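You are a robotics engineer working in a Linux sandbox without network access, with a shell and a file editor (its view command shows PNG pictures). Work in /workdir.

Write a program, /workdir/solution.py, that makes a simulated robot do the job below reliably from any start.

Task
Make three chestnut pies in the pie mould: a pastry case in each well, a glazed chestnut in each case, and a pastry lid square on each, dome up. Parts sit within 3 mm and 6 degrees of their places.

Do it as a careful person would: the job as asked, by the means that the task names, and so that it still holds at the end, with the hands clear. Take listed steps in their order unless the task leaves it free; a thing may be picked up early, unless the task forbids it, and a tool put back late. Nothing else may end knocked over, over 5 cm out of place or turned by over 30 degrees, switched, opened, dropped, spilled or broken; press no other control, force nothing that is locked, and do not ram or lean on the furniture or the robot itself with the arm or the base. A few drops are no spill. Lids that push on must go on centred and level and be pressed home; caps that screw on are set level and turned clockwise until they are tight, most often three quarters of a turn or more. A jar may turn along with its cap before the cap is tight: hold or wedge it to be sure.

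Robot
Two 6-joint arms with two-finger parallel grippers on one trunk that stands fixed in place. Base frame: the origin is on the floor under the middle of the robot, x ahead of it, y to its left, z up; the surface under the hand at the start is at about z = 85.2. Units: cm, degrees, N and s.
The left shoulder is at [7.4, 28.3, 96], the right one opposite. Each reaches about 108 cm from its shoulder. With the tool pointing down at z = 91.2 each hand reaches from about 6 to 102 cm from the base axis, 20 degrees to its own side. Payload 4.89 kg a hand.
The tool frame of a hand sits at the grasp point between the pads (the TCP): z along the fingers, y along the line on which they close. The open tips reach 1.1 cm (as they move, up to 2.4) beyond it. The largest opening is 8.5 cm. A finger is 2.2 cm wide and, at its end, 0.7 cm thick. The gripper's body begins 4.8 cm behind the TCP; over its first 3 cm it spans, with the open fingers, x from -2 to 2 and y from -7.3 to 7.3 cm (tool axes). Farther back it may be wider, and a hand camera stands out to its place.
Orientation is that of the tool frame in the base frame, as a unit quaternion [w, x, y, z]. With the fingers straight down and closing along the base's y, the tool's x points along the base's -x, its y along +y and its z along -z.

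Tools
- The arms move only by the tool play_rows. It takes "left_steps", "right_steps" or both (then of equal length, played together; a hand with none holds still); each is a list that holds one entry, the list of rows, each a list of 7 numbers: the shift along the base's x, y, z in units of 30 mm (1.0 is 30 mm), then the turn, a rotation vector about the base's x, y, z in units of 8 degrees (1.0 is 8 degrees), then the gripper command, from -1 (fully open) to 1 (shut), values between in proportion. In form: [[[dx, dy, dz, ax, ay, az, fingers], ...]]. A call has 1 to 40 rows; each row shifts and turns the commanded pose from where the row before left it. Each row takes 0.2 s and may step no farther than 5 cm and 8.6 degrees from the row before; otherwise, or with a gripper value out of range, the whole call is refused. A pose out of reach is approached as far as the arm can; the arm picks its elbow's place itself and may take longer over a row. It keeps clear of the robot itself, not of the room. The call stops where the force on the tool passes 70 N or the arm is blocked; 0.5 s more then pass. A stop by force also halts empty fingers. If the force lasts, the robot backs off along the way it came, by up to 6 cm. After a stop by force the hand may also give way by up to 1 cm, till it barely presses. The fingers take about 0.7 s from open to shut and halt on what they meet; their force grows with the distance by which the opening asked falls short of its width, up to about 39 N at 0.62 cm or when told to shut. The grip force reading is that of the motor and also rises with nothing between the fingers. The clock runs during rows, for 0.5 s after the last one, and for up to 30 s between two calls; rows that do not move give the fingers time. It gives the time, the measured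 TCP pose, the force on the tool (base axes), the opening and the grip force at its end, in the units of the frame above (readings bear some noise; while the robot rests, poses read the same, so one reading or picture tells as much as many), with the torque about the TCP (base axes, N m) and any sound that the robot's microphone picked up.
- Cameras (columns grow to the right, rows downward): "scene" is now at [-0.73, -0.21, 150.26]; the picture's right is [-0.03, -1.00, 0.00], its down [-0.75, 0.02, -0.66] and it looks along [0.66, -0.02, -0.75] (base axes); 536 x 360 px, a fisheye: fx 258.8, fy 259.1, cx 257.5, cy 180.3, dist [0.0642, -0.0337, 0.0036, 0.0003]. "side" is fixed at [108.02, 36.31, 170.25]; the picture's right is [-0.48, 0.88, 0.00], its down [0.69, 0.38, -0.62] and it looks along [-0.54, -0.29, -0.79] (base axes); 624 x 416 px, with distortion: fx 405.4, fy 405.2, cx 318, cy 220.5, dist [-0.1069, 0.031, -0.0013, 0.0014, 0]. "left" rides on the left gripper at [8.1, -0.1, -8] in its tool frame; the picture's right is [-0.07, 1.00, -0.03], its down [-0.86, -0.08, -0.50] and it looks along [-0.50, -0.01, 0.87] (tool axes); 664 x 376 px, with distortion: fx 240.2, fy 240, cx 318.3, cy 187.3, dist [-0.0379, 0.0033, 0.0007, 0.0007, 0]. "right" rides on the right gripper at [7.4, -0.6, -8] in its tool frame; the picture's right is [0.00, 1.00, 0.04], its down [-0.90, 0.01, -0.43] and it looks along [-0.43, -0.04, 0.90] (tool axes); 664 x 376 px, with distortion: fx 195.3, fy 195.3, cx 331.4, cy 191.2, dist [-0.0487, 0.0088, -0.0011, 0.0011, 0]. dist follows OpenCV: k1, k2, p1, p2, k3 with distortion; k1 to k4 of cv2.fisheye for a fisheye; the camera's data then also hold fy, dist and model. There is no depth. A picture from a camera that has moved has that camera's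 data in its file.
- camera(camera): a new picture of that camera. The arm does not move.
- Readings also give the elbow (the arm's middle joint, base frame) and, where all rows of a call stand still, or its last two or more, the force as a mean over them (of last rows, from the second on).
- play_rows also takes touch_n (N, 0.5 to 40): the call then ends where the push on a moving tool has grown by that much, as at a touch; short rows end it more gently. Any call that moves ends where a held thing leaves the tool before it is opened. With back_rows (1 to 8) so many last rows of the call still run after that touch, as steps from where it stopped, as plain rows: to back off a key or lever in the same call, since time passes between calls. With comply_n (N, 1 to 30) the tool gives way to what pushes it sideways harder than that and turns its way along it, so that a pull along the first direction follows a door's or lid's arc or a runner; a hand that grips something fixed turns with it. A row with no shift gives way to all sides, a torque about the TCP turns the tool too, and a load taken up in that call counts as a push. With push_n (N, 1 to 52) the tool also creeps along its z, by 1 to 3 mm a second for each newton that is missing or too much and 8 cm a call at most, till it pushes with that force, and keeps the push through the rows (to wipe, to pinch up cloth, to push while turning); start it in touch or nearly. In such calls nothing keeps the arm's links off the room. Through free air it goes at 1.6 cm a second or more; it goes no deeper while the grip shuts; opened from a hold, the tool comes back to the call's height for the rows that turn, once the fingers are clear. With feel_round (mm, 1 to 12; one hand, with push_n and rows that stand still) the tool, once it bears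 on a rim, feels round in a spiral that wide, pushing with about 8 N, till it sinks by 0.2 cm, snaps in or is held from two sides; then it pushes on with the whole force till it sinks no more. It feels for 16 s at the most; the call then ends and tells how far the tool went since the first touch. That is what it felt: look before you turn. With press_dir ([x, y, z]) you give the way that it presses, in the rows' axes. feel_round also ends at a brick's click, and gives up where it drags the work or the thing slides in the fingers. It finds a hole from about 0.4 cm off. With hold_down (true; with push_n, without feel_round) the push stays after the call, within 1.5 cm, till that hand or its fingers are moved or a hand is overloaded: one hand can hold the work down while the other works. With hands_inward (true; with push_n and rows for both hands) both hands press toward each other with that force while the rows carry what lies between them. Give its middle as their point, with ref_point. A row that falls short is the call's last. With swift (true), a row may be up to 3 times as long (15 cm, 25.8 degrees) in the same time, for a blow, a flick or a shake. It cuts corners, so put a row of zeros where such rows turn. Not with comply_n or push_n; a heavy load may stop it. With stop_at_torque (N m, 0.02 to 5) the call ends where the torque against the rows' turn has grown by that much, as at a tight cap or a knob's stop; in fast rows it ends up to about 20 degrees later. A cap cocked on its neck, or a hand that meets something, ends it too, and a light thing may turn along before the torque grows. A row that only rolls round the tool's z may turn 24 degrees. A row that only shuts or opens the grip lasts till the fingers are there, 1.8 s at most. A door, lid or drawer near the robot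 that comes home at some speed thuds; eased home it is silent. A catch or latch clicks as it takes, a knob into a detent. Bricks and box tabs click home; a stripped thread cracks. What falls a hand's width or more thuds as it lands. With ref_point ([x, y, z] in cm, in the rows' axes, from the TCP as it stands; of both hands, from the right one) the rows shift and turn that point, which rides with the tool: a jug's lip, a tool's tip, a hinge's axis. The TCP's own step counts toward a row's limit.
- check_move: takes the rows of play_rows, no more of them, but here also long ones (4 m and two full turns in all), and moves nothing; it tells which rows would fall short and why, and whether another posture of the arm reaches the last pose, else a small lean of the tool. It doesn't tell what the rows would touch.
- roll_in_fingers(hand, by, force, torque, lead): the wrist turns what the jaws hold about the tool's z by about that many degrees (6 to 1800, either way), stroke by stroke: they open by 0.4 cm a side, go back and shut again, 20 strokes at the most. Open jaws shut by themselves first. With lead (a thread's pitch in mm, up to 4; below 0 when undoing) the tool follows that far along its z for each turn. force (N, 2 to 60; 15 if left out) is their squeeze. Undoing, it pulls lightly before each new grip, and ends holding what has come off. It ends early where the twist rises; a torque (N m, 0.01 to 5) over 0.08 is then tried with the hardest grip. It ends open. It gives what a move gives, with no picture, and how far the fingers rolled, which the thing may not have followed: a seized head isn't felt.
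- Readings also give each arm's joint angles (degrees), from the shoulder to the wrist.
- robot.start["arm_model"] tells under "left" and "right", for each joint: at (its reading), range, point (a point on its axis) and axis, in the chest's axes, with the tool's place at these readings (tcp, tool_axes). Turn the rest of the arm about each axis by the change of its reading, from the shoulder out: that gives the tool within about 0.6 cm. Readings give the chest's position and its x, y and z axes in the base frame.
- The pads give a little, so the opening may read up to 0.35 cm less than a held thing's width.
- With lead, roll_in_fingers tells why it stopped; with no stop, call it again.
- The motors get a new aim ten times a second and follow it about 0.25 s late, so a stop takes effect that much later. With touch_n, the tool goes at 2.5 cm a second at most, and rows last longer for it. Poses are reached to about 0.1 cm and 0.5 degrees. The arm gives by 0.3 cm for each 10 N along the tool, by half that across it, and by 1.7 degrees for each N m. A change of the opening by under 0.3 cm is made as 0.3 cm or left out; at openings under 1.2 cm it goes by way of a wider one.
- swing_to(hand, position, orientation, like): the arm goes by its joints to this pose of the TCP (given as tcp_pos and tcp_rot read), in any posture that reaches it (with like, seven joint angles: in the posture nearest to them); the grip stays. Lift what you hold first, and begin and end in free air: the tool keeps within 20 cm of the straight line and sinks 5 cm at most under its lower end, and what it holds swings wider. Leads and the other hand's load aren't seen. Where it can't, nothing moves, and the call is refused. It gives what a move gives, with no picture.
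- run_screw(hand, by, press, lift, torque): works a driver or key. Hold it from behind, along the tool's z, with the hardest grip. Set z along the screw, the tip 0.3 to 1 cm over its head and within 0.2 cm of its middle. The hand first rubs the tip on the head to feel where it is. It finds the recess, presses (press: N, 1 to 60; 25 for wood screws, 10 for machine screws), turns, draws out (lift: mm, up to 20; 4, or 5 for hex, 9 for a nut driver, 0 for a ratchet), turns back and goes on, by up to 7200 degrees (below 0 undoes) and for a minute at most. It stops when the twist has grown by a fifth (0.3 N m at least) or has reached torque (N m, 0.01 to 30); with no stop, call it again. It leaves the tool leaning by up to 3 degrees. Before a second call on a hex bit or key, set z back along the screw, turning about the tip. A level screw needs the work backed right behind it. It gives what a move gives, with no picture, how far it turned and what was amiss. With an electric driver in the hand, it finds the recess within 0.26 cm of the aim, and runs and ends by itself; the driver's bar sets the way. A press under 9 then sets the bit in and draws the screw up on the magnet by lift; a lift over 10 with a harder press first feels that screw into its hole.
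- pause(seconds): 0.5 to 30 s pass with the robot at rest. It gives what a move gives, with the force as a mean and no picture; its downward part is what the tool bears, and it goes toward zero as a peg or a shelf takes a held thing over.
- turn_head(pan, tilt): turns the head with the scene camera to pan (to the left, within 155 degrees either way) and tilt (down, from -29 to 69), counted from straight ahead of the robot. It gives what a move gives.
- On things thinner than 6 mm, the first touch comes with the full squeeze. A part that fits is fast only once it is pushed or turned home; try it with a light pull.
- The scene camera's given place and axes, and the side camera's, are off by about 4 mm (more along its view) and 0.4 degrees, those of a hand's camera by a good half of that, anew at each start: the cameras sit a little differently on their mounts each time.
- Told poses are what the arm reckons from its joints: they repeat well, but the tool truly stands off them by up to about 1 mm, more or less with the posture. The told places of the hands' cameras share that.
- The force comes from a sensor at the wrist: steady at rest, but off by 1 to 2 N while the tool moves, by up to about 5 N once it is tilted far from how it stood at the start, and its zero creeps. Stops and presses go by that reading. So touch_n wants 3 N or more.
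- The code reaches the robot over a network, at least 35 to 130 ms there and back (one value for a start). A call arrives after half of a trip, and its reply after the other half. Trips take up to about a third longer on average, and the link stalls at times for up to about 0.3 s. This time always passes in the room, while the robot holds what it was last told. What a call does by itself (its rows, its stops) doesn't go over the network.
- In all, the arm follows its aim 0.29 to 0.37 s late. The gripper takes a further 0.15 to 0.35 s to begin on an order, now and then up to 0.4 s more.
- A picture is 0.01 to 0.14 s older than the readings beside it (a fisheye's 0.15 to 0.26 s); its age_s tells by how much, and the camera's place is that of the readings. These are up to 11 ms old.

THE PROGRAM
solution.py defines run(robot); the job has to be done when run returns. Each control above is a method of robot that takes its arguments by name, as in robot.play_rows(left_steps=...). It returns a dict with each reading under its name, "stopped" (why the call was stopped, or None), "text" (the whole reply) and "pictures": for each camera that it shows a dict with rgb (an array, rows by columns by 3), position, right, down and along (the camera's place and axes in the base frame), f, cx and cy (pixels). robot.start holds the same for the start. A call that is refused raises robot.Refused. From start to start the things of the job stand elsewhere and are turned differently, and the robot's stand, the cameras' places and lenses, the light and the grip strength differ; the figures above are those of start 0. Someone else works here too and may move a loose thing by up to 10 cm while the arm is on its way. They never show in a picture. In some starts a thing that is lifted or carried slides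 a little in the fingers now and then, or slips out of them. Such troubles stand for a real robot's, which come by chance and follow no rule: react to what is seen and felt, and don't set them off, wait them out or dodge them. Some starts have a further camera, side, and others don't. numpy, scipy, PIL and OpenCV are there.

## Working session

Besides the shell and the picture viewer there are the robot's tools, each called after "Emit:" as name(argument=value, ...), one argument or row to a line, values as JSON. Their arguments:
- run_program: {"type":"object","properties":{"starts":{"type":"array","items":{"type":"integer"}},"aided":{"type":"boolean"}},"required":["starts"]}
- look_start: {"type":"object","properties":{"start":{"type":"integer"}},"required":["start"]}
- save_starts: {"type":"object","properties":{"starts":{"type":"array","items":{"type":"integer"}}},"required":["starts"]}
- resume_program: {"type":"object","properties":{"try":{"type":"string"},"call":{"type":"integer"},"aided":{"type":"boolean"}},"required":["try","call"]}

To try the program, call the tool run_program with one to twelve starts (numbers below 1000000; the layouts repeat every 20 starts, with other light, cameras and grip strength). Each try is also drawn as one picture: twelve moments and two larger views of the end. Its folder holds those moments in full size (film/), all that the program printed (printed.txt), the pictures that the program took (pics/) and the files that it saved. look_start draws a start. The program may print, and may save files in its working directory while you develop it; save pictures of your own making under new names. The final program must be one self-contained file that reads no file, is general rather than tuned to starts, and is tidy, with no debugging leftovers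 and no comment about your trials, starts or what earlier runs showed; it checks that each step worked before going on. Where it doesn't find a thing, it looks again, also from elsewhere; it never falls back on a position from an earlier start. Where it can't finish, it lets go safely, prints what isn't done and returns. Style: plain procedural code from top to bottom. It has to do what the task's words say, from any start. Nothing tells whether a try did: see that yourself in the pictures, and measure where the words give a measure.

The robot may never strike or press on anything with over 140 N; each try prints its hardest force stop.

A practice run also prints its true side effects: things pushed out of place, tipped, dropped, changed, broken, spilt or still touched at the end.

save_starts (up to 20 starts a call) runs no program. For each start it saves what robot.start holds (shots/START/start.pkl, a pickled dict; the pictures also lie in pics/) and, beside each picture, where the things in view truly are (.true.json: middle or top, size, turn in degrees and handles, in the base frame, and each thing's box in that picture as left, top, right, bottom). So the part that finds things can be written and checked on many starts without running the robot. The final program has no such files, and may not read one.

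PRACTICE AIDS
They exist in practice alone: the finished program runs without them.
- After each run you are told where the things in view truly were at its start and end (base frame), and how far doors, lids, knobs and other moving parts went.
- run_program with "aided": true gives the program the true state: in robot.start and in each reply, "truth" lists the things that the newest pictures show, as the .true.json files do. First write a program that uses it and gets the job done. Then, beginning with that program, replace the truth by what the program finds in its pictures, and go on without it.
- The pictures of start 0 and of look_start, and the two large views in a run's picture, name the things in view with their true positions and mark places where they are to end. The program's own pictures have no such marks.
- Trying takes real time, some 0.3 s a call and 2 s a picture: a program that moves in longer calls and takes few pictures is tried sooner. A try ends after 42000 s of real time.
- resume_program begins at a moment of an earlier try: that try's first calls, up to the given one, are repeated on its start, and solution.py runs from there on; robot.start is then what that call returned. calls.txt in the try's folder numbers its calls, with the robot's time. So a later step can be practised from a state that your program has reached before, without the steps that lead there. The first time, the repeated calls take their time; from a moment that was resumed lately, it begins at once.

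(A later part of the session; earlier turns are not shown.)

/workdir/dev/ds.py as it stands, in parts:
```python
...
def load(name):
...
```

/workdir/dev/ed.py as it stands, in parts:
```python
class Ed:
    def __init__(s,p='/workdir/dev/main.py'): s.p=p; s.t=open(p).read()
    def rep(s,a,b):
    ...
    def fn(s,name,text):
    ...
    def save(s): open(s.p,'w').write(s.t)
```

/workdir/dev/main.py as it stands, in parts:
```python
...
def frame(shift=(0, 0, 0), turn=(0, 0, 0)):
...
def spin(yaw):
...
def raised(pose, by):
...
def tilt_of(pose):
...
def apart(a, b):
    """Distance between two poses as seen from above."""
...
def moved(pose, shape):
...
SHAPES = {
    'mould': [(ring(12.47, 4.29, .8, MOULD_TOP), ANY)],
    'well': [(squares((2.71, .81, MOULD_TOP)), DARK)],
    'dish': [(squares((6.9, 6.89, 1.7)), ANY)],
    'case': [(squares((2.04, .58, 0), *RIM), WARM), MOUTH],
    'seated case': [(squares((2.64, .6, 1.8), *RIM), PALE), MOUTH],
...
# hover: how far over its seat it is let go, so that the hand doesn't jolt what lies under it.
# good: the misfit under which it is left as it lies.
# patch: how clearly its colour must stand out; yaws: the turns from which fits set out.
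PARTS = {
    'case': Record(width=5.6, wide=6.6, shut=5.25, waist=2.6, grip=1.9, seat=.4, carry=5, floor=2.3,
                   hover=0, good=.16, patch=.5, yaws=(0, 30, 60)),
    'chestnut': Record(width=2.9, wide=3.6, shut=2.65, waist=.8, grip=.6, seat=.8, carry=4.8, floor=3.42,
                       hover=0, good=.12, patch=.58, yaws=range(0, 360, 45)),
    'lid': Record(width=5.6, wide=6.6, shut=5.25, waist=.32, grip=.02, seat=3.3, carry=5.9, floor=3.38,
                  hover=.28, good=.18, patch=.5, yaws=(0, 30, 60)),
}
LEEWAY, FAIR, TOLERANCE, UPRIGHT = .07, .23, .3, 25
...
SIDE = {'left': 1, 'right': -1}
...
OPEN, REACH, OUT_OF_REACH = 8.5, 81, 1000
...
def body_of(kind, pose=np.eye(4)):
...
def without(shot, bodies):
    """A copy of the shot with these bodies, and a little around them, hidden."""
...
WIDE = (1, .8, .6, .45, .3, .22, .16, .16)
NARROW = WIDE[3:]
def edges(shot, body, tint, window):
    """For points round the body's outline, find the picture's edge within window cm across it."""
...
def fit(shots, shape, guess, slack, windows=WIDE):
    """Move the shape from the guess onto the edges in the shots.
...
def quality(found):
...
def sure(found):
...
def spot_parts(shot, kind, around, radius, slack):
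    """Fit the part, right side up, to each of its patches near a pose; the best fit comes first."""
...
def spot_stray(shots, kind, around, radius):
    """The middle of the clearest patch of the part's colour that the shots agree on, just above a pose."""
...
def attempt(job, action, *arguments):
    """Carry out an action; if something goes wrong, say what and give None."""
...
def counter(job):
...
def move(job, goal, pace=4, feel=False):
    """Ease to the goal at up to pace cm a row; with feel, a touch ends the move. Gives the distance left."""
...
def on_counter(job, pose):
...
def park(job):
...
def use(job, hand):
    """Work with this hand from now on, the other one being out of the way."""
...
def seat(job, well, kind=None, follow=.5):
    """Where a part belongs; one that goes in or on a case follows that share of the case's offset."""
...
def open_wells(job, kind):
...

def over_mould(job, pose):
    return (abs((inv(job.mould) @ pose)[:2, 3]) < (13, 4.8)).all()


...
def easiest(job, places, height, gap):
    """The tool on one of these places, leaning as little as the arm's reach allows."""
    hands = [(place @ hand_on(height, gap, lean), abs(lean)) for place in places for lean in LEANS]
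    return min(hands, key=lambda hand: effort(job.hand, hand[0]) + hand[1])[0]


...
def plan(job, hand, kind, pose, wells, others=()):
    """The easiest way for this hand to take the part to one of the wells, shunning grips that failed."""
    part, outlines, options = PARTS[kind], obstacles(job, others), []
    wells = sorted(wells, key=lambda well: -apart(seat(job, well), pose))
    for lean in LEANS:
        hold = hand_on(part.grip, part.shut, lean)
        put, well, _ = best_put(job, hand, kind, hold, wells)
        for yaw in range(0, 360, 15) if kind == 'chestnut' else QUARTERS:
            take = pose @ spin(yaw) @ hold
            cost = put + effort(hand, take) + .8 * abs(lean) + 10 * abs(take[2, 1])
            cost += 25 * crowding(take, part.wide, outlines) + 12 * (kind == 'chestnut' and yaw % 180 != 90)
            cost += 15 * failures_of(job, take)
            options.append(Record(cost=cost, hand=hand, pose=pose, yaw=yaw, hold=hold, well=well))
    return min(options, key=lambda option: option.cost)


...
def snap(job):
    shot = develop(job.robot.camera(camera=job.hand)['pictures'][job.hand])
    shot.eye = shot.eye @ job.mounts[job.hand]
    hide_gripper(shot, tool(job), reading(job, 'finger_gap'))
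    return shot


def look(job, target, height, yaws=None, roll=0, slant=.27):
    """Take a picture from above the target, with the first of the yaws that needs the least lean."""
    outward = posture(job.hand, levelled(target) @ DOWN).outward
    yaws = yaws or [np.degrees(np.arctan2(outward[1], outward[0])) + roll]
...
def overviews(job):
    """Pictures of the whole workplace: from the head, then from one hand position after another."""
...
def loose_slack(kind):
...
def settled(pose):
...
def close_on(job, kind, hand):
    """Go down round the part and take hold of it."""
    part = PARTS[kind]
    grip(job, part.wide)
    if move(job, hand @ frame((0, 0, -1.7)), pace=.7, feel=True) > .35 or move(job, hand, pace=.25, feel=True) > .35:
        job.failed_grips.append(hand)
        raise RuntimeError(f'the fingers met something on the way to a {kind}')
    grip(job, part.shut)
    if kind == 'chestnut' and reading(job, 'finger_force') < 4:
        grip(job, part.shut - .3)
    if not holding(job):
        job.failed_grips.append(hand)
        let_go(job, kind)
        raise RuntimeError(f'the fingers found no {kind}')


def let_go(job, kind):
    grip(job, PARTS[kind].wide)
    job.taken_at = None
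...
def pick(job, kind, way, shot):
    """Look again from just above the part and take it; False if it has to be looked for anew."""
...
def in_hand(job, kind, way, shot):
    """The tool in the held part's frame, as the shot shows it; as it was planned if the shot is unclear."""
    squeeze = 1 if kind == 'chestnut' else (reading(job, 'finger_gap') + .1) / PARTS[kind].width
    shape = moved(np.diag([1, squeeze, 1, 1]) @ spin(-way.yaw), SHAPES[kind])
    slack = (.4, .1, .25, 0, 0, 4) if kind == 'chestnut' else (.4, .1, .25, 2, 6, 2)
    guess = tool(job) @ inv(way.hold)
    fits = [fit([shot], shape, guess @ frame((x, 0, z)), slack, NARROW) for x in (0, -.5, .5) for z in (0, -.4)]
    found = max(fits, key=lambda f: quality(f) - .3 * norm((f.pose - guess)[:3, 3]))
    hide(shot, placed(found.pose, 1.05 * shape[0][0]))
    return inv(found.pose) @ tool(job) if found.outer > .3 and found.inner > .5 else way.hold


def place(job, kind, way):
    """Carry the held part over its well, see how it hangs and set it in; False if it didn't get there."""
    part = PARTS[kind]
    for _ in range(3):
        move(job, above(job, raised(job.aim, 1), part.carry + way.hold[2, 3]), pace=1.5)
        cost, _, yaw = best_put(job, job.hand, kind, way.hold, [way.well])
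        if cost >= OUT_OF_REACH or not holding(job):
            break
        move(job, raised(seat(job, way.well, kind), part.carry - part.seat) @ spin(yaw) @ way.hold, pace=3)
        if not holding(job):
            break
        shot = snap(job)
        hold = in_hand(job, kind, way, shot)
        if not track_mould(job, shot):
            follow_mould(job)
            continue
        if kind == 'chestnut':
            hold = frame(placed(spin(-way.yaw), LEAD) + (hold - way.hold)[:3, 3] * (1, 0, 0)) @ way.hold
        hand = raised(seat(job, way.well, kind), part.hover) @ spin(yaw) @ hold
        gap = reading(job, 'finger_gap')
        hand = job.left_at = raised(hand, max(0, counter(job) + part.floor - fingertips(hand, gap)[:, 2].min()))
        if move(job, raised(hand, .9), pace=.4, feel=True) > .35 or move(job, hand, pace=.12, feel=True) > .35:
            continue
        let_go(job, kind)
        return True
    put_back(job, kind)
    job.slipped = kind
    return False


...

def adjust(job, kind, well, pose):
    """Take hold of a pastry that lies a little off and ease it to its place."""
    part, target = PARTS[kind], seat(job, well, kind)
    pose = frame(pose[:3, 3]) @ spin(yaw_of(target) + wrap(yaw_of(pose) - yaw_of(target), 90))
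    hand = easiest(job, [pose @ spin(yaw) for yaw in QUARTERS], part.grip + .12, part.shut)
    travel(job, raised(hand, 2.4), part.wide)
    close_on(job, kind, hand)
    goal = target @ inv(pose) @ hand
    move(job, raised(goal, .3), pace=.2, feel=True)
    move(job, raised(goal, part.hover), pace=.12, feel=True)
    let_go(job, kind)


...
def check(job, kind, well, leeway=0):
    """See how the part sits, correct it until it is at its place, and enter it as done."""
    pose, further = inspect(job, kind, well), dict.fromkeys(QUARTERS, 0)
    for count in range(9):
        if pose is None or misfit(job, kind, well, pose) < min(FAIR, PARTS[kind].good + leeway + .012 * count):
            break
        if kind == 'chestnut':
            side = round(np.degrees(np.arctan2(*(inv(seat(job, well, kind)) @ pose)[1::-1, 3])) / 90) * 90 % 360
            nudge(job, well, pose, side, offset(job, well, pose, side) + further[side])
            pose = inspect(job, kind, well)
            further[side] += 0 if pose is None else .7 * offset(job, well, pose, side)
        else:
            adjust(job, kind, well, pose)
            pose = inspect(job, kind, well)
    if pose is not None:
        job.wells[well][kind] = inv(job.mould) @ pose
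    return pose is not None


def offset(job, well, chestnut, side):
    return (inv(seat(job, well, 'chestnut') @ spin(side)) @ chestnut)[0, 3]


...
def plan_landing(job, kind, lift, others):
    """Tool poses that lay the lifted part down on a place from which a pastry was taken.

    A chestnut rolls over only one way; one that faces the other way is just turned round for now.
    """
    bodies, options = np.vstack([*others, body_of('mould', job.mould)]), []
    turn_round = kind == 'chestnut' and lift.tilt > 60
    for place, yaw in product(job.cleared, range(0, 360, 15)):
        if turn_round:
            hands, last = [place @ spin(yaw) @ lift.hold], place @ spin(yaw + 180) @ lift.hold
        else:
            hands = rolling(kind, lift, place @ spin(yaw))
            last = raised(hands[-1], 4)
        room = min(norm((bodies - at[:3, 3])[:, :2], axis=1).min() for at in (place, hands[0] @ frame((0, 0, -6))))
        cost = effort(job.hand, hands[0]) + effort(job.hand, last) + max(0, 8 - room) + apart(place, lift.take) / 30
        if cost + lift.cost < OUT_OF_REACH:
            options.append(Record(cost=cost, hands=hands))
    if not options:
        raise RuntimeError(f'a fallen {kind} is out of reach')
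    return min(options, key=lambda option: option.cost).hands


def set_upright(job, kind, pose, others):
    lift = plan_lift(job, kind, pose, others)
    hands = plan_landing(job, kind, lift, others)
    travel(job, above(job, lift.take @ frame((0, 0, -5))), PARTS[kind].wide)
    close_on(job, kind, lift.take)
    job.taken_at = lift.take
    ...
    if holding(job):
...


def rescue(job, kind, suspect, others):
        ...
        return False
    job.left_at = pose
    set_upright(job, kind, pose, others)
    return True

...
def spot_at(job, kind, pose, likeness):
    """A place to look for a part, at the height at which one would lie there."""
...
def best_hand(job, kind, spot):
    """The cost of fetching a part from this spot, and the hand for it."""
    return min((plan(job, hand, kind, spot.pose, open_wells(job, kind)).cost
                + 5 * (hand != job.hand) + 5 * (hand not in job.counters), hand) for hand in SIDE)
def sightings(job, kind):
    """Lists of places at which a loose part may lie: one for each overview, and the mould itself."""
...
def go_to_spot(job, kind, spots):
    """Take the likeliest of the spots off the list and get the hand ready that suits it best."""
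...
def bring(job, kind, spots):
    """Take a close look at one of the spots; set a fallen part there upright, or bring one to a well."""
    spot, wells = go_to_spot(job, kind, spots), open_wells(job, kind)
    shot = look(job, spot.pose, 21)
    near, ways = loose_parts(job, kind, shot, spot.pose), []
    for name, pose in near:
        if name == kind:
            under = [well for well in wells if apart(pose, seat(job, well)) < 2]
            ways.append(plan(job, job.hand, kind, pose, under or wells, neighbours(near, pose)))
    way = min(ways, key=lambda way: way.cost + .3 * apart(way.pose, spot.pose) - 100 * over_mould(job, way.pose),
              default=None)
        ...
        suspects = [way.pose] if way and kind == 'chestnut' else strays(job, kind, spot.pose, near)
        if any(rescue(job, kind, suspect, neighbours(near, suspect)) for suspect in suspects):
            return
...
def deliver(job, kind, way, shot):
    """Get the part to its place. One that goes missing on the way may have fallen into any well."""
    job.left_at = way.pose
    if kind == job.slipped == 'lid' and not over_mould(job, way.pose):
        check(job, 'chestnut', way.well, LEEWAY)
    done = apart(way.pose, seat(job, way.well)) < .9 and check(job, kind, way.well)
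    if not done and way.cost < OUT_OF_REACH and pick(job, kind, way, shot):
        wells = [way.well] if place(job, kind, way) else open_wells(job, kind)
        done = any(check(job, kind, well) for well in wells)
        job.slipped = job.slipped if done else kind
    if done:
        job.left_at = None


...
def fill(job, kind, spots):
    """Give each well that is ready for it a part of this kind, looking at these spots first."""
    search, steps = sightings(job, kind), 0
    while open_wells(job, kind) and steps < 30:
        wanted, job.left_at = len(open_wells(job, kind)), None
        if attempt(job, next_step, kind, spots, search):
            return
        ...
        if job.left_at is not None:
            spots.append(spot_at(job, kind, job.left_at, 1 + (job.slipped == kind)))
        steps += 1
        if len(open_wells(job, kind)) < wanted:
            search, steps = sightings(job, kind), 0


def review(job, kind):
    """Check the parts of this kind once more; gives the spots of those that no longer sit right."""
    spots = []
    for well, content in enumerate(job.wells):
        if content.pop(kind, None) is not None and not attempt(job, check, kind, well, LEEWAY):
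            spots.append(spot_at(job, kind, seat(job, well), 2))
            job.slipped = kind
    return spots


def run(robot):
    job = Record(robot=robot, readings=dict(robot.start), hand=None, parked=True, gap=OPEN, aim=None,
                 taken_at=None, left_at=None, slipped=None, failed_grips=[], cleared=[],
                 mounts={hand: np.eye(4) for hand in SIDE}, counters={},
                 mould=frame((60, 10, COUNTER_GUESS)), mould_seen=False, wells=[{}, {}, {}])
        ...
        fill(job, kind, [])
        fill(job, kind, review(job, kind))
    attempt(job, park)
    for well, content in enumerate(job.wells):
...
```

```bash
cd /workdir && cat dev/ed.py; cat > dev/p11.py <<'E'
s=open('dev/main_v10.py').read()
def rep(a,b):
    global s
    assert s.count(a)==1,(s.count(a),a)
    s=s.replace(a,b)

# wells
rep('''def over_mould(job, pose):''','''def ranked_wells(job, kind, pose, rest=()):
    """The open wells, the best for this part first: neither it nor the rest should pass over a filled one."""
    wells = sorted(open_wells(job, kind), key=lambda well: -apart(seat(job, well), pose))
    ends = [(inv(job.mould) @ at)[0, 3] > 0 for at in [pose, *rest][:len(wells)]]
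    opposite = ends.count(not ends[0])
    return wells[opposite:] + wells[:opposite][::-1]


def over_mould(job, pose):''')
rep('''    wells = sorted(wells, key=lambda well: -apart(seat(job, well), pose))
    for lean''','''    for lean''')
rep('''plan(job, hand, kind, spot.pose, open_wells(job, kind)).cost''','''plan(job, hand, kind, spot.pose, ranked_wells(job, kind, spot.pose)).cost''')
rep('''    spot, wells = go_to_spot(job, kind, spots), open_wells(job, kind)
''','''    spot = go_to_spot(job, kind, spots)
''')
rep('''        if name == kind:
            under =''','''        if name == kind:
            rest = sorted([spot, *spots], key=lambda other: -other.likeness)
            wells = ranked_wells(job, kind, pose, [other.pose for other in rest if apart(other.pose, pose) > 2.5])
            under =''')

# mould under displaced lids
rep('''            return shot
    job.mould_seen = False''','''            return shot
        # Fallen parts may hide the wells, but not the outline.
        outline = fit([shot], SHAPES['mould'], job.mould, (.3, .3, .1, 0, 0, .5), NARROW)
        if job.slipped and outline.outer > .4 and apart(outline.pose, job.mould) < .3:
            return shot
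    job.mould_seen = False''')

# in hand
rep('''for x in (0, -.5, .5) for z in (0, -.4)]''','''for x, z in product((0, -.5, .5), (0, -.4, -.8))]''')
rep('''    fits = [fit([shot], shape, guess @ frame((x, 0, z)), slack, NARROW) for''','''    fits = [fit([shot], shape, guess @ frame((x, 0, z)), slack, NARROW)
            for''')
rep('''        move(job, raised(seat(job, way.well, kind), part.carry - part.seat) @ spin(yaw) @ way.hold, pace=3)''',
'''        target = seat(job, way.well, kind) @ spin(yaw)
        move(job, target @ frame((-part.aside, 0, part.carry - part.seat)) @ way.hold, pace=3)''')
rep('''# good: the misfit''','''# aside: how far toward the camera it is held to be measured, so that no pastry shows behind its edges.
# good: the misfit''')
rep('hover=0, good=.16','hover=0, aside=0, good=.16')
rep('hover=0, good=.12','hover=0, aside=0, good=.12')
rep('hover=.28, good=.18','hover=.28, aside=2.3, good=.18')

# lids are taken off
rep('''    """See how the part sits, correct it until it is at its place, and enter it as done."""''',
'''    """See how the part sits, correct it until it is at its place, and enter it as done.

    What threw a lid off may have jolted the chestnut under it, so such a lid is laid aside at first.
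    """''')
rep('''        else:
            adjust(job, kind, well, pose)''','''        elif kind == 'lid' and len(job.laid_aside[kind]) < 4:
            lay_aside(job, kind, pose, [])
            return False
        else:
            adjust(job, kind, well, pose)''')
s=s.replace('set_upright','lay_aside')
rep('''def lay_aside(job, kind, pose, others):
''','''def lay_aside(job, kind, pose, others):
    """Lift the part and lay it down on a clear place, as nearly upright as one grip allows."""
    job.left_at, job.slipped = pose, kind
''')
rep('''    job.left_at = pose
    lay_aside''','''    lay_aside''')
rep('''        let_go(job, kind)
    job.taken_at = None


def rescue''','''        let_go(job, kind)
        job.laid_aside[kind].append(hands[-1])
    job.taken_at = None


def rescue''')
rep('''        if cost + lift.cost < OUT''','''        cost += 20 * sum(apart(place, used) < 6 for used in job.laid_aside[kind])
        if cost + lift.cost < OUT''')
rep('''failed_grips=[], cleared=[],
                 mounts={hand: np.eye(4) for hand in SIDE}, counters={},''','''failed_grips=[], cleared=[],
                 laid_aside={kind: [] for kind in PARTS}, mounts={hand: np.eye(4) for hand in SIDE}, counters={},''')
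rep('''        if any(rescue(job''','''        suspects = [seen.pose for seen in ways if kind == 'lid' and over_mould(job, seen.pose)] + suspects
        if any(rescue(job''')
rep('''    """Get the part to its place. One that goes missing on the way may have fallen into any well."""
    job.left_at = way.pose
    if kind == job.slipped == 'lid' and not over_mould(job, way.pose):
        check(job, 'chestnut', way.well, LEEWAY)
    done = apart(way.pose, seat(job, way.well)) < .9 and check(job, kind, way.well)
    if not done and way.cost < OUT_OF_REACH and pick(job, kind, way, shot):
        wells = [way.well] if place(job, kind, way) else open_wells(job, kind)
        done = any(check(job, kind, well) for well in wells)
        job.slipped = job.slipped if done else kind
    if done:
        job.left_at = None
''','''    """Get the part to its place. One that goes missing on the way may have fallen on any well."""
    job.left_at = way.pose
    if kind == job.slipped == 'lid' and not over_mould(job, way.pose):
        check(job, 'chestnut', way.well, LEEWAY)
    done = apart(way.pose, seat(job, way.well)) < .9 and check(job, kind, way.well)
    if not done and way.cost < OUT_OF_REACH and pick(job, kind, way, shot):
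        if place(job, kind, way):
            done = check(job, kind, way.well)
        else:
            review(job, kind)
        job.slipped = job.slipped if done else kind
    if done:
        job.left_at = None
''')
rep('''            spots.append(spot_at(job, kind, job.left_at, 1 + (job.slipped == kind)))
''','''            spots.append(spot_at(job, kind, job.left_at, 1 + (job.slipped == kind)))
            if kind == job.slipped == 'lid':
                spots.append(spot_at(job, kind, job.mould, 3))
''')
rep('''    search, steps = sightings(job, kind), 0
    while open_wells(job, kind) and steps < 30:
        wanted, job.left_at = len(open_wells(job, kind)), None
''','''    wanted, search, steps = len(open_wells(job, kind)), sightings(job, kind), 0
    while open_wells(job, kind) and steps < 30:
        job.left_at = None
''')
rep('''            search, steps = sightings(job, kind), 0

''','''            wanted, search, steps = len(open_wells(job, kind)), sightings(job, kind), 0

''')
rep('''def review(job, kind):
    """Check the parts of this kind once more; gives the spots of those that no longer sit right."""
    spots = []
    for well, content in enumerate(job.wells):
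        if content.pop(kind, None) is not None and not attempt(job, check, kind, well, LEEWAY):
            spots.append(spot_at(job, kind, seat(job, well), 2))
            job.slipped = kind
    return spots


''','')
rep('''def offset(job, well''','''def review(job, kind):
    """Check anew which wells have a part of this kind at its place."""
    for well, content in enumerate(job.wells):
        content.pop(kind, None)
        if well in open_wells(job, kind) and not attempt(job, check, kind, well, LEEWAY):
            job.slipped = kind


def offset(job, well''')
rep('''        fill(job, kind, review(job, kind))
''','''        review(job, kind)
        fill(job, kind, [spot_at(job, kind, seat(job, well), 2) for well in open_wells(job, kind)])
''')
open('dev/main.py','w').write(s)
E
python3 dev/p11.py && sed -i 's/set_upright/lay_aside/g' dev/dbg.py && awk 'length>120' dev/main.py
cat > dev/e51.py <<'E'


# ---- experiment: carry on from a recorded moment
def _run(robot):
    s = pickle.load(open('/workdir/data/061_start913/shots.pkl', 'rb'))[-1]
    job = Record(robot=robot, readings=dict(robot.start), hand=None, parked=True, gap=OPEN, aim=None,
                 taken_at=None, left_at=None, slipped='lid', failed_grips=[], laid_aside={k: [] for k in PARTS},
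                 mould=s['mould'], mould_seen=True, wells=s['wells'], **s['state'])
    job.mould_search = overviews(job)
    job.wells[min(range(3), key=lambda w: seat(job, w)[0, 3])].pop('lid')
    use(job, 'left'); job.left_at = job.mould
    review(job, 'lid')
    fill(job, 'lid', [spot_at(job, 'lid', job.left_at, 2), spot_at(job, 'lid', job.mould, 3)])
    review(job, 'lid'); park(job)
E
cat dev/main.py dev/dbg.py dev/e51.py > solution.py
```

```text
class Ed:
    def __init__(s,p='/workdir/dev/main.py'): s.p=p; s.t=open(p).read()
    def rep(s,a,b):
        assert s.t.count(a)==1,(s.t.count(a),a); s.t=s.t.replace(a,b)
    def fn(s,name,text):
        import re
        a=s.t.index('\ndef %s('%name)+1; m=re.search(r'\n\n\n',s.t[a:]); b=a+m.start()+1 if m else len(s.t)
        s.t=s.t[:a]+text.strip('\n')+'\n'+s.t[b:] if text else s.t[:a]+s.t[b+2:]
    def save(s): open(s.p,'w').write(s.t)
```

Emit:
resume_program(
  try="055_start913",
  call=304,
  aided=true,
)

```text
start 913: the program ran to its end; ended at 1323 s after 430 calls; force stops 0; side effects: none; picture: runs/064_start913/film.png
truly, at the start (base frame, cm): pie mould middle [65.4, -7.5, 86.6], turned -142.0 degrees; pastry case middle [36.0, -12.7, 87.6], turned 42.0 degrees; glazed chestnut middle [59.0, 5.2, 87.1], turned -149.0 degrees; pastry lid middle [82.8, 7.6, 87.0], turned 46.0 degrees; pastry case middle [82.4, 25.6, 87.0], turned 111.0 degrees; glazed chestnut middle [59.4, 11.7, 87.1], turned 140.0 degrees; pastry lid middle [42.9, -17.3, 87.0], turned 134.0 degrees; pastry case middle [74.7, 10.3, 87.6], turned 130.0 degrees; glazed chestnut middle [56.0, 8.1, 87.1], turned -126.0 degrees; pastry lid middle [48.9, -23.7, 87.0], turned 170.0 degrees; green board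 middle [41.8, -19.2, 85.8], turned 45.0 degrees; shallow chestnut dish middle [58.7, 7.7, 86.3], turned 46.0 degrees; blue board middle [75.5, 12.7, 85.8], turned 48.0 degrees
truly, at the end (base frame, cm): pie mould middle [65.4, -7.5, 86.6], turned -142.0 degrees; pastry case middle [72.0, -2.6, 87.4], turned 38.0 degrees; glazed chestnut middle [71.9, -2.6, 87.4], turned -136.0 degrees; pastry lid middle [58.9, -12.6, 89.7], turned 38.0 degrees; pastry case middle [58.9, -12.6, 87.4], turned 38.0 degrees; glazed chestnut middle [65.2, -7.5, 87.4], turned 35.0 degrees; pastry lid middle [71.9, -2.6, 89.7], turned 128.0 degrees; pastry case middle [65.3, -7.6, 87.4], turned 128.0 degrees; glazed chestnut middle [58.9, -12.5, 87.4], turned -140.0 degrees; pastry lid middle [65.3, -7.6, 89.7], turned 38.0 degrees
truly, parts that move: scale power button slides from 0 (shut) to 2 (open) mm: -0 at the start, -0 to -0 on the way, -0 at the end; scale tare button slides from 0 (shut) to 2 (open) mm: -0 at the start, -0 to -0 on the way, -0 at the end
/ F !check !check F F !check li S(none true t0 d0.8) S(none true t0 d2.4) !check !pick li S(none true t0 d0.8) S(none true t0 d2.4) !pick li S(none true t0 d2.4) S(none true t0 d3.3) li S(none true t0 d0.8) S(t0 true t0 d0.1) U(c0 l0 r0) li S(none true t0 d0.6) S(none true t24 d2.6) !check !pick li S(t25 true t24 d0.1) U(c-0 l20 r0) li S(none true t0 d0.3) !check li N slip [a lid slipped out of fin] / !check U(c-0 l0 r0) !check !check li S(t34 true t35 d0.1) U(c1 l20 r0) li li A li S(t1 true t0 d0.1) U(c-0 l0 r0) li li A li li A /
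OK 0.20 0.15 0.08 | 0.15/y6 0.21 0.07 | 0.15 0.14 0.07 | 117 pics
```

```bash
cd /workdir && grep -v -e " grip " -e " pic " -e " track True" runs/064_start913/log.txt | cut -c1-200 | sed -n 1,215p | grep -v FOLLOW | cut -c1-165
```

```text
506 REVIEW  lid
508    track False <65.32 -7.53 85.44 y-142.1 t0.0> o0.74 i0.38 s1.00
510    spot_mould  -> None
512    inspect ('lid', 0) None 88.67 y-142.1 t4.8> o0.57 i0.22 s1.00 TRUE [ 2.02 -0.13  0.    4.07  0.  ]
512    check  -> False
514    inspect ('lid', 1) None 89.53 y-138.3 t4.3> o0.42 i0.23 s1.00 TRUE [-0.87 -0.46  0.8   2.94  0.  ]
514    check  -> False
516    track False <65.37 -7.48 85.45 y-142.2 t0.0> o0.77 i0.20 s0.98
518    spot_mould  -> None
520    track False <65.40 -7.48 85.44 y-142.1 t0.0> o0.74 i0.19 s1.00
522    spot_mould  -> None
522    inspect ('lid', 2) None 88.34 y-142.2 t4.3> o0.70 i0.39 s1.00 TRUE None
522    check  -> False
522 BRING  lid [(65 -8 2.00), (65 -8 3.00)]
523    spot_parts lid -> [<65.58 -6.66 89.75 y40.0 t5.7> o0.49 i0.96 s1.00]
525    spot_parts lid -> []
525    stray <62.59 -10.76 87.41 y0.0 t0.0>
525    stray None
525 SURVEY  lid <65.58 -6.66 89.75 y40.0 t5.7> [B, B, B, B, B, B]
540    stray <63.16 -9.58 87.91 y0.0 t0.0>
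540    stray <60.86 -11.13 89.91 y0.0 t0.0>
540    survey [65.58 -6.66 89.75] (none true t0 d0.8)
540 SURVEY  lid <62.59 -10.76 87.41 y0.0 t0.0> [B, B, B, B, B, B, B]
562    stray None
562    survey [ 62.59 -10.76  87.41] (none true t0 d2.4)
567    inspect ('lid', 1) None 89.49 y-136.6 t6.7> o0.40 i0.32 s1.00 TRUE [-0.87 -0.46  0.8   2.97  0.  ]
567    check  -> False
567 PICK  lid way(left c1 <65.58 -6.66 89.75 y40.0 t5.7> q0 lean0 w1) 
572    pick  -> False
572 BRING  lid [(66 -7 2.00), (65 -8 3.00)]
576    spot_parts lid -> [<65.59 -6.65 89.77 y40.0 t5.6> o0.50 i0.96 s1.00, <58.91 -12.54 88.11 y38.5 t1.5> o0.69 i0.29 s1.00]
578    spot_parts lid -> [<65.75 -6.51 89.54 y41.1 t1.7> o0.42 i0.70 s1.00, <58.83 -12.54 88.06 y39.6 t8.3> o0.64 i0.32 s1.00]
578    stray <62.83 -10.77 87.41 y0.0 t0.0>
578    stray None
578 SURVEY  lid <65.59 -6.65 89.77 y40.0 t5.6> [B, B, B, B, B, B]
593    stray <63.42 -9.82 88.41 y0.0 t0.0>
593    stray <60.87 -10.87 89.91 y0.0 t0.0>
593    survey [65.59 -6.65 89.77] (none true t0 d0.8)
593 SURVEY  lid <62.83 -10.77 87.41 y0.0 t0.0> [B, B, B, B, B, B, B]
614    stray None
614    survey [ 62.83 -10.77  87.41] (none true t0 d2.4)
614 PICK  lid way(left c1 <65.59 -6.65 89.77 y40.0 t5.6> q0 lean0 w1) 
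617    pick  -> False
617 BRING  lid [(66 -7 2.00), (65 -8 3.00)]
620    spot_parts lid -> [<65.76 -6.52 89.66 y40.8 t0.4> o0.44 i0.98 s1.00]
622    spot_parts lid -> [<65.84 -6.53 89.52 y40.8 t1.5> o0.43 i0.63 s1.00]
622    stray <62.83 -10.77 87.41 y0.0 t0.0>
622    stray <69.08 -5.02 86.91 y0.0 t0.0>
622    stray None
622 SURVEY  lid <62.83 -10.77 87.41 y0.0 t0.0> [B, B, B, B, B, B]
638    stray <62.41 -10.44 87.91 y0.0 t0.0>
638    stray <59.86 -11.49 89.91 y0.0 t0.0>
638    survey [ 62.83 -10.77  87.41] (none true t0 d2.4)
638 SURVEY  lid <69.08 -5.02 86.91 y0.0 t0.0> [B, B, B, B, B, B]
659    stray None
659    survey [69.08 -5.02 86.91] (none true t0 d3.3)
659 BRING  lid [(66 -7 2.00)]
664    spot_parts lid -> [<65.58 -6.67 89.70 y39.8 t6.3> o0.49 i0.96 s1.00]
666    spot_parts lid -> []
666    stray <62.59 -10.65 87.41 y0.0 t0.0>
666    stray None
666 SURVEY  lid <65.58 -6.67 89.70 y39.8 t6.3> [B, B, B, B, B, B]
681    stray <63.16 -9.59 87.91 y0.0 t0.0>
681    stray <60.86 -11.14 89.91 y0.0 t0.0>
681    survey [65.58 -6.67 89.7 ] (none true t0 d0.8)
681 SURVEY  lid <62.59 -10.65 87.41 y0.0 t0.0> [B, B, B, B, B, B, B]
702    stray <62.42 -10.57 88.41 y0.0 t0.0>
702    stray <59.87 -11.62 89.41 y0.0 t0.0>
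702    survey [ 62.27 -10.05  89.64] (t0 true t0 d0.1)
702 LAY_ASIDE  lid <62.27 -10.05 88.75 y130.6 t0.3> [B]
702    plan_lift lift(c0 <62.27 -10.05 90.96 y40.6 t0.3> q270 lean0 tilt0 bite0.2)
734 BRING  lid [(49 -24 2.00), (65 -8 3.00)]
738    spot_parts lid -> [<64.92 -6.89 89.98 y36.2 t12.6> o0.60 i0.82 s1.00, <58.90 -12.59 87.93 y38.2 t1.2> o0.93 i0.22 s1.00]
740    spot_parts lid -> [<58.86 -12.49 88.24 y39.5 t5.1> o0.95 i0.21 s1.00]
740    stray <69.33 -5.52 87.41 y0.0 t0.0>
740    stray None
740 SURVEY  lid <64.92 -6.89 89.98 y36.2 t12.6> [B, B, B, B, B, B]
755    stray <68.50 -5.31 87.41 y0.0 t0.0>
755    stray <70.70 -3.86 89.91 y0.0 t0.0>
755    survey [64.92 -6.89 89.98] (none true t0 d0.6)
755 SURVEY  lid <69.33 -5.52 87.41 y0.0 t0.0> [B, B, B, B, B, B, B]
776    stray None
776    survey [69.33 -5.52 87.41] (none true t24 d2.6)
782    inspect ('lid', 1) None 89.54 y-142.8 t8.4> o0.62 i0.88 s1.00 TRUE [-0.5  -0.63  0.   -0.37  0.  ]
782    check  -> False
782 PICK  lid way(left c2 <64.92 -6.89 89.98 y36.2 t12.6> q0 lean0 w1) 
787    pick  -> False
787 BRING  lid [(49 -24 2.00), (65 -7 2.00), (65 -7 3.00)]
790    spot_parts lid -> [<64.88 -6.88 90.00 y36.3 t12.6> o0.59 i0.81 s1.00, <58.88 -12.55 88.05 y38.4 t0.5> o0.95 i0.24 s1.00]
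793    spot_parts lid -> [<58.86 -12.47 88.20 y39.2 t5.2> o0.96 i0.25 s1.00]
793    stray <69.29 -5.22 86.91 y0.0 t0.0>
793    stray None
793 SURVEY  lid <64.88 -6.88 90.00 y36.3 t12.6> [B, B, B, B, B, B]
808    stray <68.71 -6.05 87.41 y0.0 t0.0>
808    stray <70.41 -3.85 89.91 y0.0 t0.0>
808    survey [69.59 -4.44 89.61] (t25 true t24 d0.1)
808 LAY_ASIDE  lid <69.88 -4.21 88.80 y127.4 t24.8> []
808    plan_lift lift(c-0 <69.70 -4.37 90.48 y37.5 t4.8> q270 lean20 tilt0 bite0.7)
841 BRING  lid [(49 -24 2.00), (43 -17 2.00), (65 -7 3.00)]
845    spot_parts lid -> [<64.89 -6.98 89.83 y36.0 t6.8> o0.84 i0.92 s1.00, <58.88 -12.60 88.00 y38.7 t1.8> o0.97 i0.11 s1.00]
847    spot_parts lid -> [<58.87 -12.48 88.27 y39.2 t2.9> o0.98 i0.22 s1.00, <64.97 -6.85 89.19 y35.4 t2.6> o0.59 i0.60 s1.00]
847    stray None
847 SURVEY  lid <64.89 -6.98 89.83 y36.0 t6.8> [B, B, B, B, B, B]
862    stray None
862    survey [64.89 -6.98 89.83] (none true t0 d0.3)
868    inspect ('lid', 1) None 89.25 y-143.6 t4.8> o0.81 i0.93 s1.00 TRUE [-0.13 -0.66  0.   -2.07  0.  ]
868    check  -> False
868 PICK  lid way(left c1 <64.89 -6.98 89.83 y36.0 t6.8> q270 lean0 w1) 
878    pick  -> True
878 PLACE  lid way(left c1 <64.89 -6.98 89.83 y36.0 t6.8> q270 lean0 w1)
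880    in_hand <-0.06 -0.01 0.04 y0.2 t0.4>  o0.92 i0.95 s0.65 5.28 1.3
890    place  -> True
892    inspect ('lid', 1) <-0.01 0.06 3.30 y-0.6 t0.0> 88.97 y-142.6 t0.9> o0.93 i0.96 s1.00 TRUE [-0.02  0.14  0.   -0.03  0.  ]
892    check  -> True
892 BRING  lid [(49 -24 2.00), (43 -17 2.00)]
895    spot_parts lid -> [<42.76 -17.17 86.19 y59.2 t0.6> o0.98 i0.98 s1.00, <48.84 -23.69 86.10 y50.2 t0.6> o0.98 i0.85 s1.00]
897    spot_parts lid -> [<42.69 -17.19 86.12 y-30.9 t1.3> o0.98 i0.71 s1.00, <48.80 -23.71 86.05 y50.2 t1.8> o0.98 i0.49 s1.00]
897    stray None
901    inspect ('chestnut', 0) <0.07 0.20 0.80 y-2.0 t0.0> 86.21 y-143.9 t0.0> o0.80 i0.80 s1.00 TRUE [0.06 0.16 0.05 5.89 0.  ]
901 NUDGE  0 <71.87 -2.60 86.21 y-143.9 t0.0> 90 0.12
920    inspect ('chestnut', 0) <0.06 0.15 0.80 y-7.8 t0.0> 86.21 y-149.7 t0.0> o0.84 i0.84 s1.00 TRUE [0.06 0.16 0.05 5.87 0.  ]
920    check  -> True
920 PICK  lid way(left c0 <42.76 -17.17 86.19 y59.2 t0.0> q270 lean0 w0) 
934    pick  -> True
934 PLACE  lid way(left c0 <42.76 -17.17 86.19 y59.2 t0.0> q270 lean0 w0)
940    STOP stopped in row 14 (left hand): the held thing left the tool; the comma [0.1, -0.2, -0.4] <67.39 -2.44 93.44 y-49.5 t0.4> 5.24 0.0
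945 PUT_BACK  lid
949 PRINT trouble: a lid slipped out of the fingers
949    place  -> False
949 REVIEW  lid
951    inspect ('lid', 0) None 88.15 y-142.6 t3.9> o0.94 i0.27 s1.00 TRUE None
951    check  -> False
953    inspect ('lid', 1) <-0.14 0.27 3.30 y89.4 t0.0>  88.97 y-52.5 t0.8> o0.72 i0.96 s1.00 TRUE [-0.1   0.2   0.   -0.16  0.  ]
953 LAY_ASIDE  lid <65.59 -7.63 88.71 y-52.5 t0.0> []
953    plan_lift lift(c-0 <65.59 -7.63 90.92 y-52.5 t0.0> q0 lean0 tilt0 bite0.2)
981    check  -> False
985    inspect ('lid', 2) None 8.24 y-141.4 t10.4> o0.86 i0.30 s1.00 TRUE None
985    check  -> False
985 BRING  lid [(49 -24 1.00), (36 -13 2.00), (65 -8 3.00)]
987    spot_parts lid -> [<58.87 -12.56 88.00 y38.6 t0.9> o0.98 i0.24 s1.00, <65.12 -7.46 88.34 y36.2 t7.7> o0.79 i0.28 s1.00]
989    spot_parts lid -> [<65.05 -7.46 88.51 y36.9 t4.5> o0.86 i0.24 s1.00, <58.85 -12.48 88.36 y38.9 t3.0> o0.96 i0.13 s1.00]
989    stray <61.44 -3.78 87.41 y0.0 t0.0>
989    stray None
989 SURVEY  lid <61.44 -3.78 87.41 y0.0 t0.0> [B, B, B, B, B, B]
1004    stray <61.27 -3.70 87.41 y0.0 t0.0>
1004    stray <61.47 -4.00 87.41 y0.0 t0.0>
1004    survey [61.27 -3.46 87.78] (t34 true t35 d0.1)
1004 LAY_ASIDE  lid <61.58 -3.85 87.04 y128.1 t34.3> []
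1004    plan_lift lift(c1 <61.18 -3.34 89.14 y-51.9 t14.3> q180 lean20 tilt0 bite0.2)
1042 BRING  lid [(49 -24 1.00), (36 -13 2.00), (75 11 2.00), (65 -8 3.00)]
1048    spot_parts lid -> [<58.89 -12.62 88.00 y38.7 t1.0> o0.99 i0.28 s1.00, <65.21 -7.59 88.14 y37.4 t3.1> o0.94 i0.15 s1.00]
1050    spot_parts lid -> [<65.11 -7.51 88.29 y37.1 t2.9> o0.97 i0.26 s1.00, <58.82 -12.43 88.41 y39.0 t5.2> o0.96 i0.21 s1.00]
1050    stray None
1050 BRING  lid [(49 -24 1.00), (36 -13 2.00), (75 11 2.00)]
1054    spot_parts lid -> [<74.69 10.37 86.16 y55.7 t0.9> o0.96 i0.97 s1.00]
1056    spot_parts lid -> [<74.70 10.38 86.12 y55.3 t1.0> o0.98 i0.65 s1.00]
1056    stray None
1058    inspect ('chestnut', 0) <-0.08 0.15 0.80 y-1.5 t0.0> 86.21 y-146.9 t0.0> o0.80 i0.80 s1.00 TRUE [0.06 0.17 0.05 5.76 0.  ]
1058    check  -> True
1058 PICK  lid way(left c0 <74.69 10.37 86.16 y55.7 t0.0> q270 lean0 w0) 
1071    pick  -> True
1071 PLACE  lid way(left c0 <74.69 10.37 86.16 y55.7 t0.0> q270 lean0 w0)
1074    in_hand <-0.07 0.00 -0.03 y0.3 t0.6>  o0.91 i0.94 s0.66 5.28 1.6
1084    place  -> True
1087    inspect ('lid', 0) <-0.03 0.38 3.30 y-0.7 t0.0> 89.05 y-142.2 t1.6> o0.75 i0.94 s1.00 TRUE [ 0.11  0.39  0.   -0.24  0.  ]
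1087 ADJUST  lid 0 <71.96 -2.74 88.71 y-142.5 t0.0>
1106    inspect ('lid', 0) <-0.03 0.12 3.30 y-0.2 t0.0> 88.81 y-142.0 t0.5> o0.99 i0.96 s1.00 TRUE [ 0.06  0.17  0.   -0.21  0.  ]
1106    check  -> True
1106 BRING  lid [(49 -24 1.00), (36 -13 2.00)]
1109    spot_parts lid -> [<35.93 -12.63 86.23 y41.5 t0.7> o0.98 i0.98 s1.00]
1111    spot_parts lid -> [<35.92 -12.65 86.18 y41.5 t1.6> o0.99 i0.60 s1.00]
1111    stray <45.96 -20.88 89.91 y0.0 t0.0>
1111    stray None
1111 SURVEY  lid <45.96 -20.88 89.91 y0.0 t0.0> [B, B, B, B, B, B, B, B]
1126    stray <48.79 -23.55 86.91 y0.0 t0.0>
1126    stray <48.74 -23.60 86.91 y0.0 t0.0>
1126    survey [ 48.86 -23.69  86.96] (t1 true t0 d0.1)
1126 LAY_ASIDE  lid <48.85 -23.70 86.07 y-39.7 t0.7> [B]
1126    plan_lift lift(c-0 <48.86 -23.68 88.28 y-39.7 t0.7> q0 lean0 tilt0 bite0.2)
1167 BRING  lid [(49 -24 1.00), (82 26 2.00), (65 -8 3.00)]
1172    spot_parts lid -> [<71.57 -2.58 89.11 y38.1 t0.4> o0.69 i0.92 s1.00, <65.19 -7.57 88.20 y37.1 t6.8> o0.89 i0.32 s1.00, <58.86 -12.59 88.02 y38.7 t1.7> o0.98 
1174    spot_parts lid -> [<71.65 -2.52 89.05 y38.3 t0.2> o0.70 i0.63 s1.00, <65.15 -7.52 88.34 y37.4 t1.9> o0.96 i0.26 s1.00, <58.87 -12.50 88.25 y39.6 t5.7> o0.95 
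1174    stray None
1174 BRING  lid [(49 -24 1.00), (82 26 2.00)]
1178    spot_parts lid -> [<82.39 25.51 85.39 y80.2 t0.9> o0.93 i0.97 s1.00]
1180    spot_parts lid -> [<82.33 25.50 85.44 y-9.7 t1.4> o0.93 i0.62 s1.00]
1180    stray None
1184    inspect ('chestnut', 1) <0.04 -0.07 0.80 y-179.7 t0.0>  86.21 y160.8 t0.0> o0.84 i0.84 s1.00 TRUE [ 0.16 -0.12  0.05 -3.25  0.  ]
1184    check  -> True
1184 PICK  lid way(left c0 <82.39 25.51 85.39 y80.2 t0.0> q270 lean0 w1) 
1198    pick  -> True
1198 PLACE  lid way(left c0 <82.39 25.51 85.39 y80.2 t0.0> q270 lean0 w1)
1205    in_hand <-0.05 -0.04 0.07 y0.0 t0.5>  o0.92 i0.94 s0.65 5.28 1.5
1215    place  -> True
1217    inspect ('lid', 1) <-0.06 -0.20 3.30 y86.4 t0.0>  88.82 y-55.3 t0.4> o0.99 i0.96 s1.00 TRUE [ 0.1  -0.2   0.   -3.24  0.  ]
1217 ADJUST  lid 1 <65.21 -7.39 88.71 y-55.4 t0.0>
1234    inspect ('lid', 1) <0.04 -0.01 3.30 y-0.4 t0.0> 88.82 y-141.9 t0.4> o0.99 i0.96 s1.00 TRUE [ 0.14  0.02  0.   -0.42  0.  ]
1234    check  -> True
1234 BRING  lid [(49 -24 1.00)]
1237    spot_parts lid -> []
1239    spot_parts lid -> []
1239    stray None
1247    spot_parts lid -> [<35.91 -12.41 85.91 y41.8 t0.0> o0.99 i0.32 s1.00]
1247 BRING  lid [(36 -12 0.79), (48 -43 0.20)]
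1254    spot_parts lid -> [<35.94 -12.64 86.21 y41.3 t0.4> o0.98 i0.97 s1.00]
1256    spot_parts lid -> [<35.90 -12.60 86.25 y41.0 t0.7> o0.98 i0.63 s1.00]
1256    stray None
1259    inspect ('chestnut', 2) <-0.15 0.01 0.80 y5.6 t0.0> 86.21 y-165.3 t0.0> o0.67 i0.67 s1.00 TRUE [ 0.   -0.07  0.05  1.94  0.  ]
1259    check  -> True
1259 PICK  lid way(left c0 <35.94 -12.64 86.21 y41.3 t0.0> q270 lean0 w2) 
1273    pick  -> True
1273 PLACE  lid way(left c0 <35.94 -12.64 86.21 y41.3 t0.0> q270 lean0 w2)
```

```bash
cd /workdir && cp dev/main.py dev/main_v11.py && cat > /tmp/p.py <<'E'
import sys; sys.path.insert(0,'dev')
from ed import Ed
e=Ed()
e.fn('survey','''
def survey(job, kind, around, known):
    """Measure from three sides how a part lies, whichever way up; None if there is no such part."""
    part, shots = PARTS[kind], [look(job, around, 17, roll=roll, slant=.7) for roll in (0, -100, 100)]
    centre = frame((0, 0, body_of(kind)[:, 2].max() / 2))
    shape, slack, guesses = moved(inv(centre), SHAPES[kind]), (1, 1, 1, 25, 25, 25), [around @ centre]
    beside = spot_stray([without(shot, known) for shot in shots], kind, on_counter(job, around), .7 * part.width)
    if beside is not None:
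        # What shows beside the known things may be only the edge of a part that lies on them.
        whole = spot_stray(shots, kind, on_counter(job, beside), .5 * part.width)
        middles = (beside, 0), (whole, 1), (spot_at(job, kind, beside, 0).pose @ centre, 1)
        guesses += [middle @ spin(side) @ frame((-doubt, 0, 0), (0, tilt, 0)) @ spin(yaw)
                    for middle, doubt in middles if middle is not None
                    for side, tilt, yaw in product(range(0, 360, 60), range(0, 180, 32), part.yaws[::2])]
    rough = sorted((fit(shots, shape, guess, slack, WIDE[:5]) for guess in guesses), key=quality)
    found = max((fit(shots, shape, f.pose, slack, NARROW) for f in rough[-24:]), key=quality)
    pose, clear = found.pose @ inv(centre), max(found.outer, found.inner) > .68 and quality(found) > 1.15
    return pose if clear and loose(job, kind, pose) and body_of(kind, pose)[:, 2].min() > counter(job) - .6 else None
''')
e.fn('loose_parts','''
def loose(job, kind, pose):
    return all(apart(pose, job.mould @ content[kind]) > 2 for content in job.wells if kind in content)


def loose_parts(job, kind, shot, around, radius=14):
    """Name and pose of the upright parts in the shot that have yet to go into the mould."""
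    return [(name, settled(found.pose)) for name in list(PARTS)[list(PARTS).index(kind):]
            for found in spot_parts(shot, name, around, radius, loose_slack(name))
            if sure(found) and tilt_of(found.pose) < UPRIGHT and loose(job, kind, found.pose)]
''')
e.rep('near + loose_parts(job, kind, shot, around)]','near + loose_parts(job, kind, shot, around, 19)]')
e.fn('spot_at','')
e.rep('''def hand_on(''','''def spot_at(job, kind, pose, likeness):
    """A place to look for a part, at the height at which one would lie there."""
    height = min(PARTS[kind].seat + .8, 3.3) if over_mould(job, pose) else .5
    return Record(pose=raised(on_counter(job, pose), height), likeness=likeness)


def hand_on(''')
e.save()
E
python3 /tmp/p.py; awk 'length>120' dev/main.py; cat dev/main.py dev/dbg.py dev/e51.py > solution.py
```

```text
(no output)
```

Emit:
resume_program(
  try="055_start913",
  call=304,
  aided=true,
)

```text
start 913: the program ran to its end; ended at 1554 s after 606 calls; force stops 0; side effects: none; picture: runs/065_start913/film.png
truly, at the start (base frame, cm): pie mould middle [65.4, -7.5, 86.6], turned -142.0 degrees; pastry case middle [36.0, -12.7, 87.6], turned 42.0 degrees; glazed chestnut middle [59.0, 5.2, 87.1], turned -149.0 degrees; pastry lid middle [82.8, 7.6, 87.0], turned 46.0 degrees; pastry case middle [82.4, 25.6, 87.0], turned 111.0 degrees; glazed chestnut middle [59.4, 11.7, 87.1], turned 140.0 degrees; pastry lid middle [42.9, -17.3, 87.0], turned 134.0 degrees; pastry case middle [74.7, 10.3, 87.6], turned 130.0 degrees; glazed chestnut middle [56.0, 8.1, 87.1], turned -126.0 degrees; pastry lid middle [48.9, -23.7, 87.0], turned 170.0 degrees; green board middle [41.8, -19.2, 85.8], turned 45.0 degrees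; shallow chestnut dish middle [58.7, 7.7, 86.3], turned 46.0 degrees; blue board middle [75.5, 12.7, 85.8], turned 48.0 degrees
truly, at the end (base frame, cm): pie mould middle [65.4, -7.5, 86.6], turned -142.0 degrees; pastry case middle [44.9, -18.5, 87.6], turned -31.0 degrees; glazed chestnut middle [45.2, -18.9, 87.6], turned 157.0 degrees; pastry lid middle [36.0, -12.7, 87.0], turned -49.0 degrees; pastry case middle [58.9, -12.6, 87.4], turned 38.0 degrees; glazed chestnut middle [65.3, -7.5, 87.4], turned 36.0 degrees; pastry lid middle [71.9, -2.4, 88.5], turned 33.0 degrees; pastry case middle [65.3, -7.6, 87.4], turned 128.0 degrees; glazed chestnut middle [58.9, -12.5, 87.4], turned -140.0 degrees; pastry lid middle [74.9, 10.3, 87.0], turned 69.0 degrees
truly, parts that move: scale power button slides from 0 (shut) to 2 (open) mm: -0 at the start, -0 to -0 on the way, -0 at the end; scale tare button slides from 0 (shut) to 2 (open) mm: -0 at the start, -0 to -0 on the way, -0 at the end
/ F F !check !check F F !check li S(t0 true t0 d0.1) U(c-0 l0 r0) T li S(t2 true t1 d0.1) U(c0 l0 r0) T [fingers met something on] li S(t0 true t0 d0.1) U(c-0 l0 r0) T [fingers met something on] li S(t0 true t0 d0.1) U(c0 l0 r0) li S(t1 true t0 d0.1) U(c-0 l0 r0) T [fingers met something on] li S(t1 true t0 d0.1) U(c0 l0 r0) slip li S(t22 true t22 d0.1) U(c-0 l20 r0) T T li S(t0 true t0 d0.1) U(c0 l0 r0) li li S(t0 true t0 d0.1) U(c-0 l0 r0) T li li F F F / !check !check !check li li F F F slip / !check !check !check li li F F F slip / !check !check !check li li li F F F / !check !check !check li li !check !check li li li li S(none true t0 d7.5) S(t1 true t0 d0.1) U(c-0 l0 r0) li li F F F slip T / !check !check !check li li F F F / !check !check !check li / !check !check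 !check
BAD 0.15 0.15 0.09 | 0.09/y6 0.11 0.07 | 1.20/y-5/t31 14.51/y22 3.19/t1 | 176 pics
```

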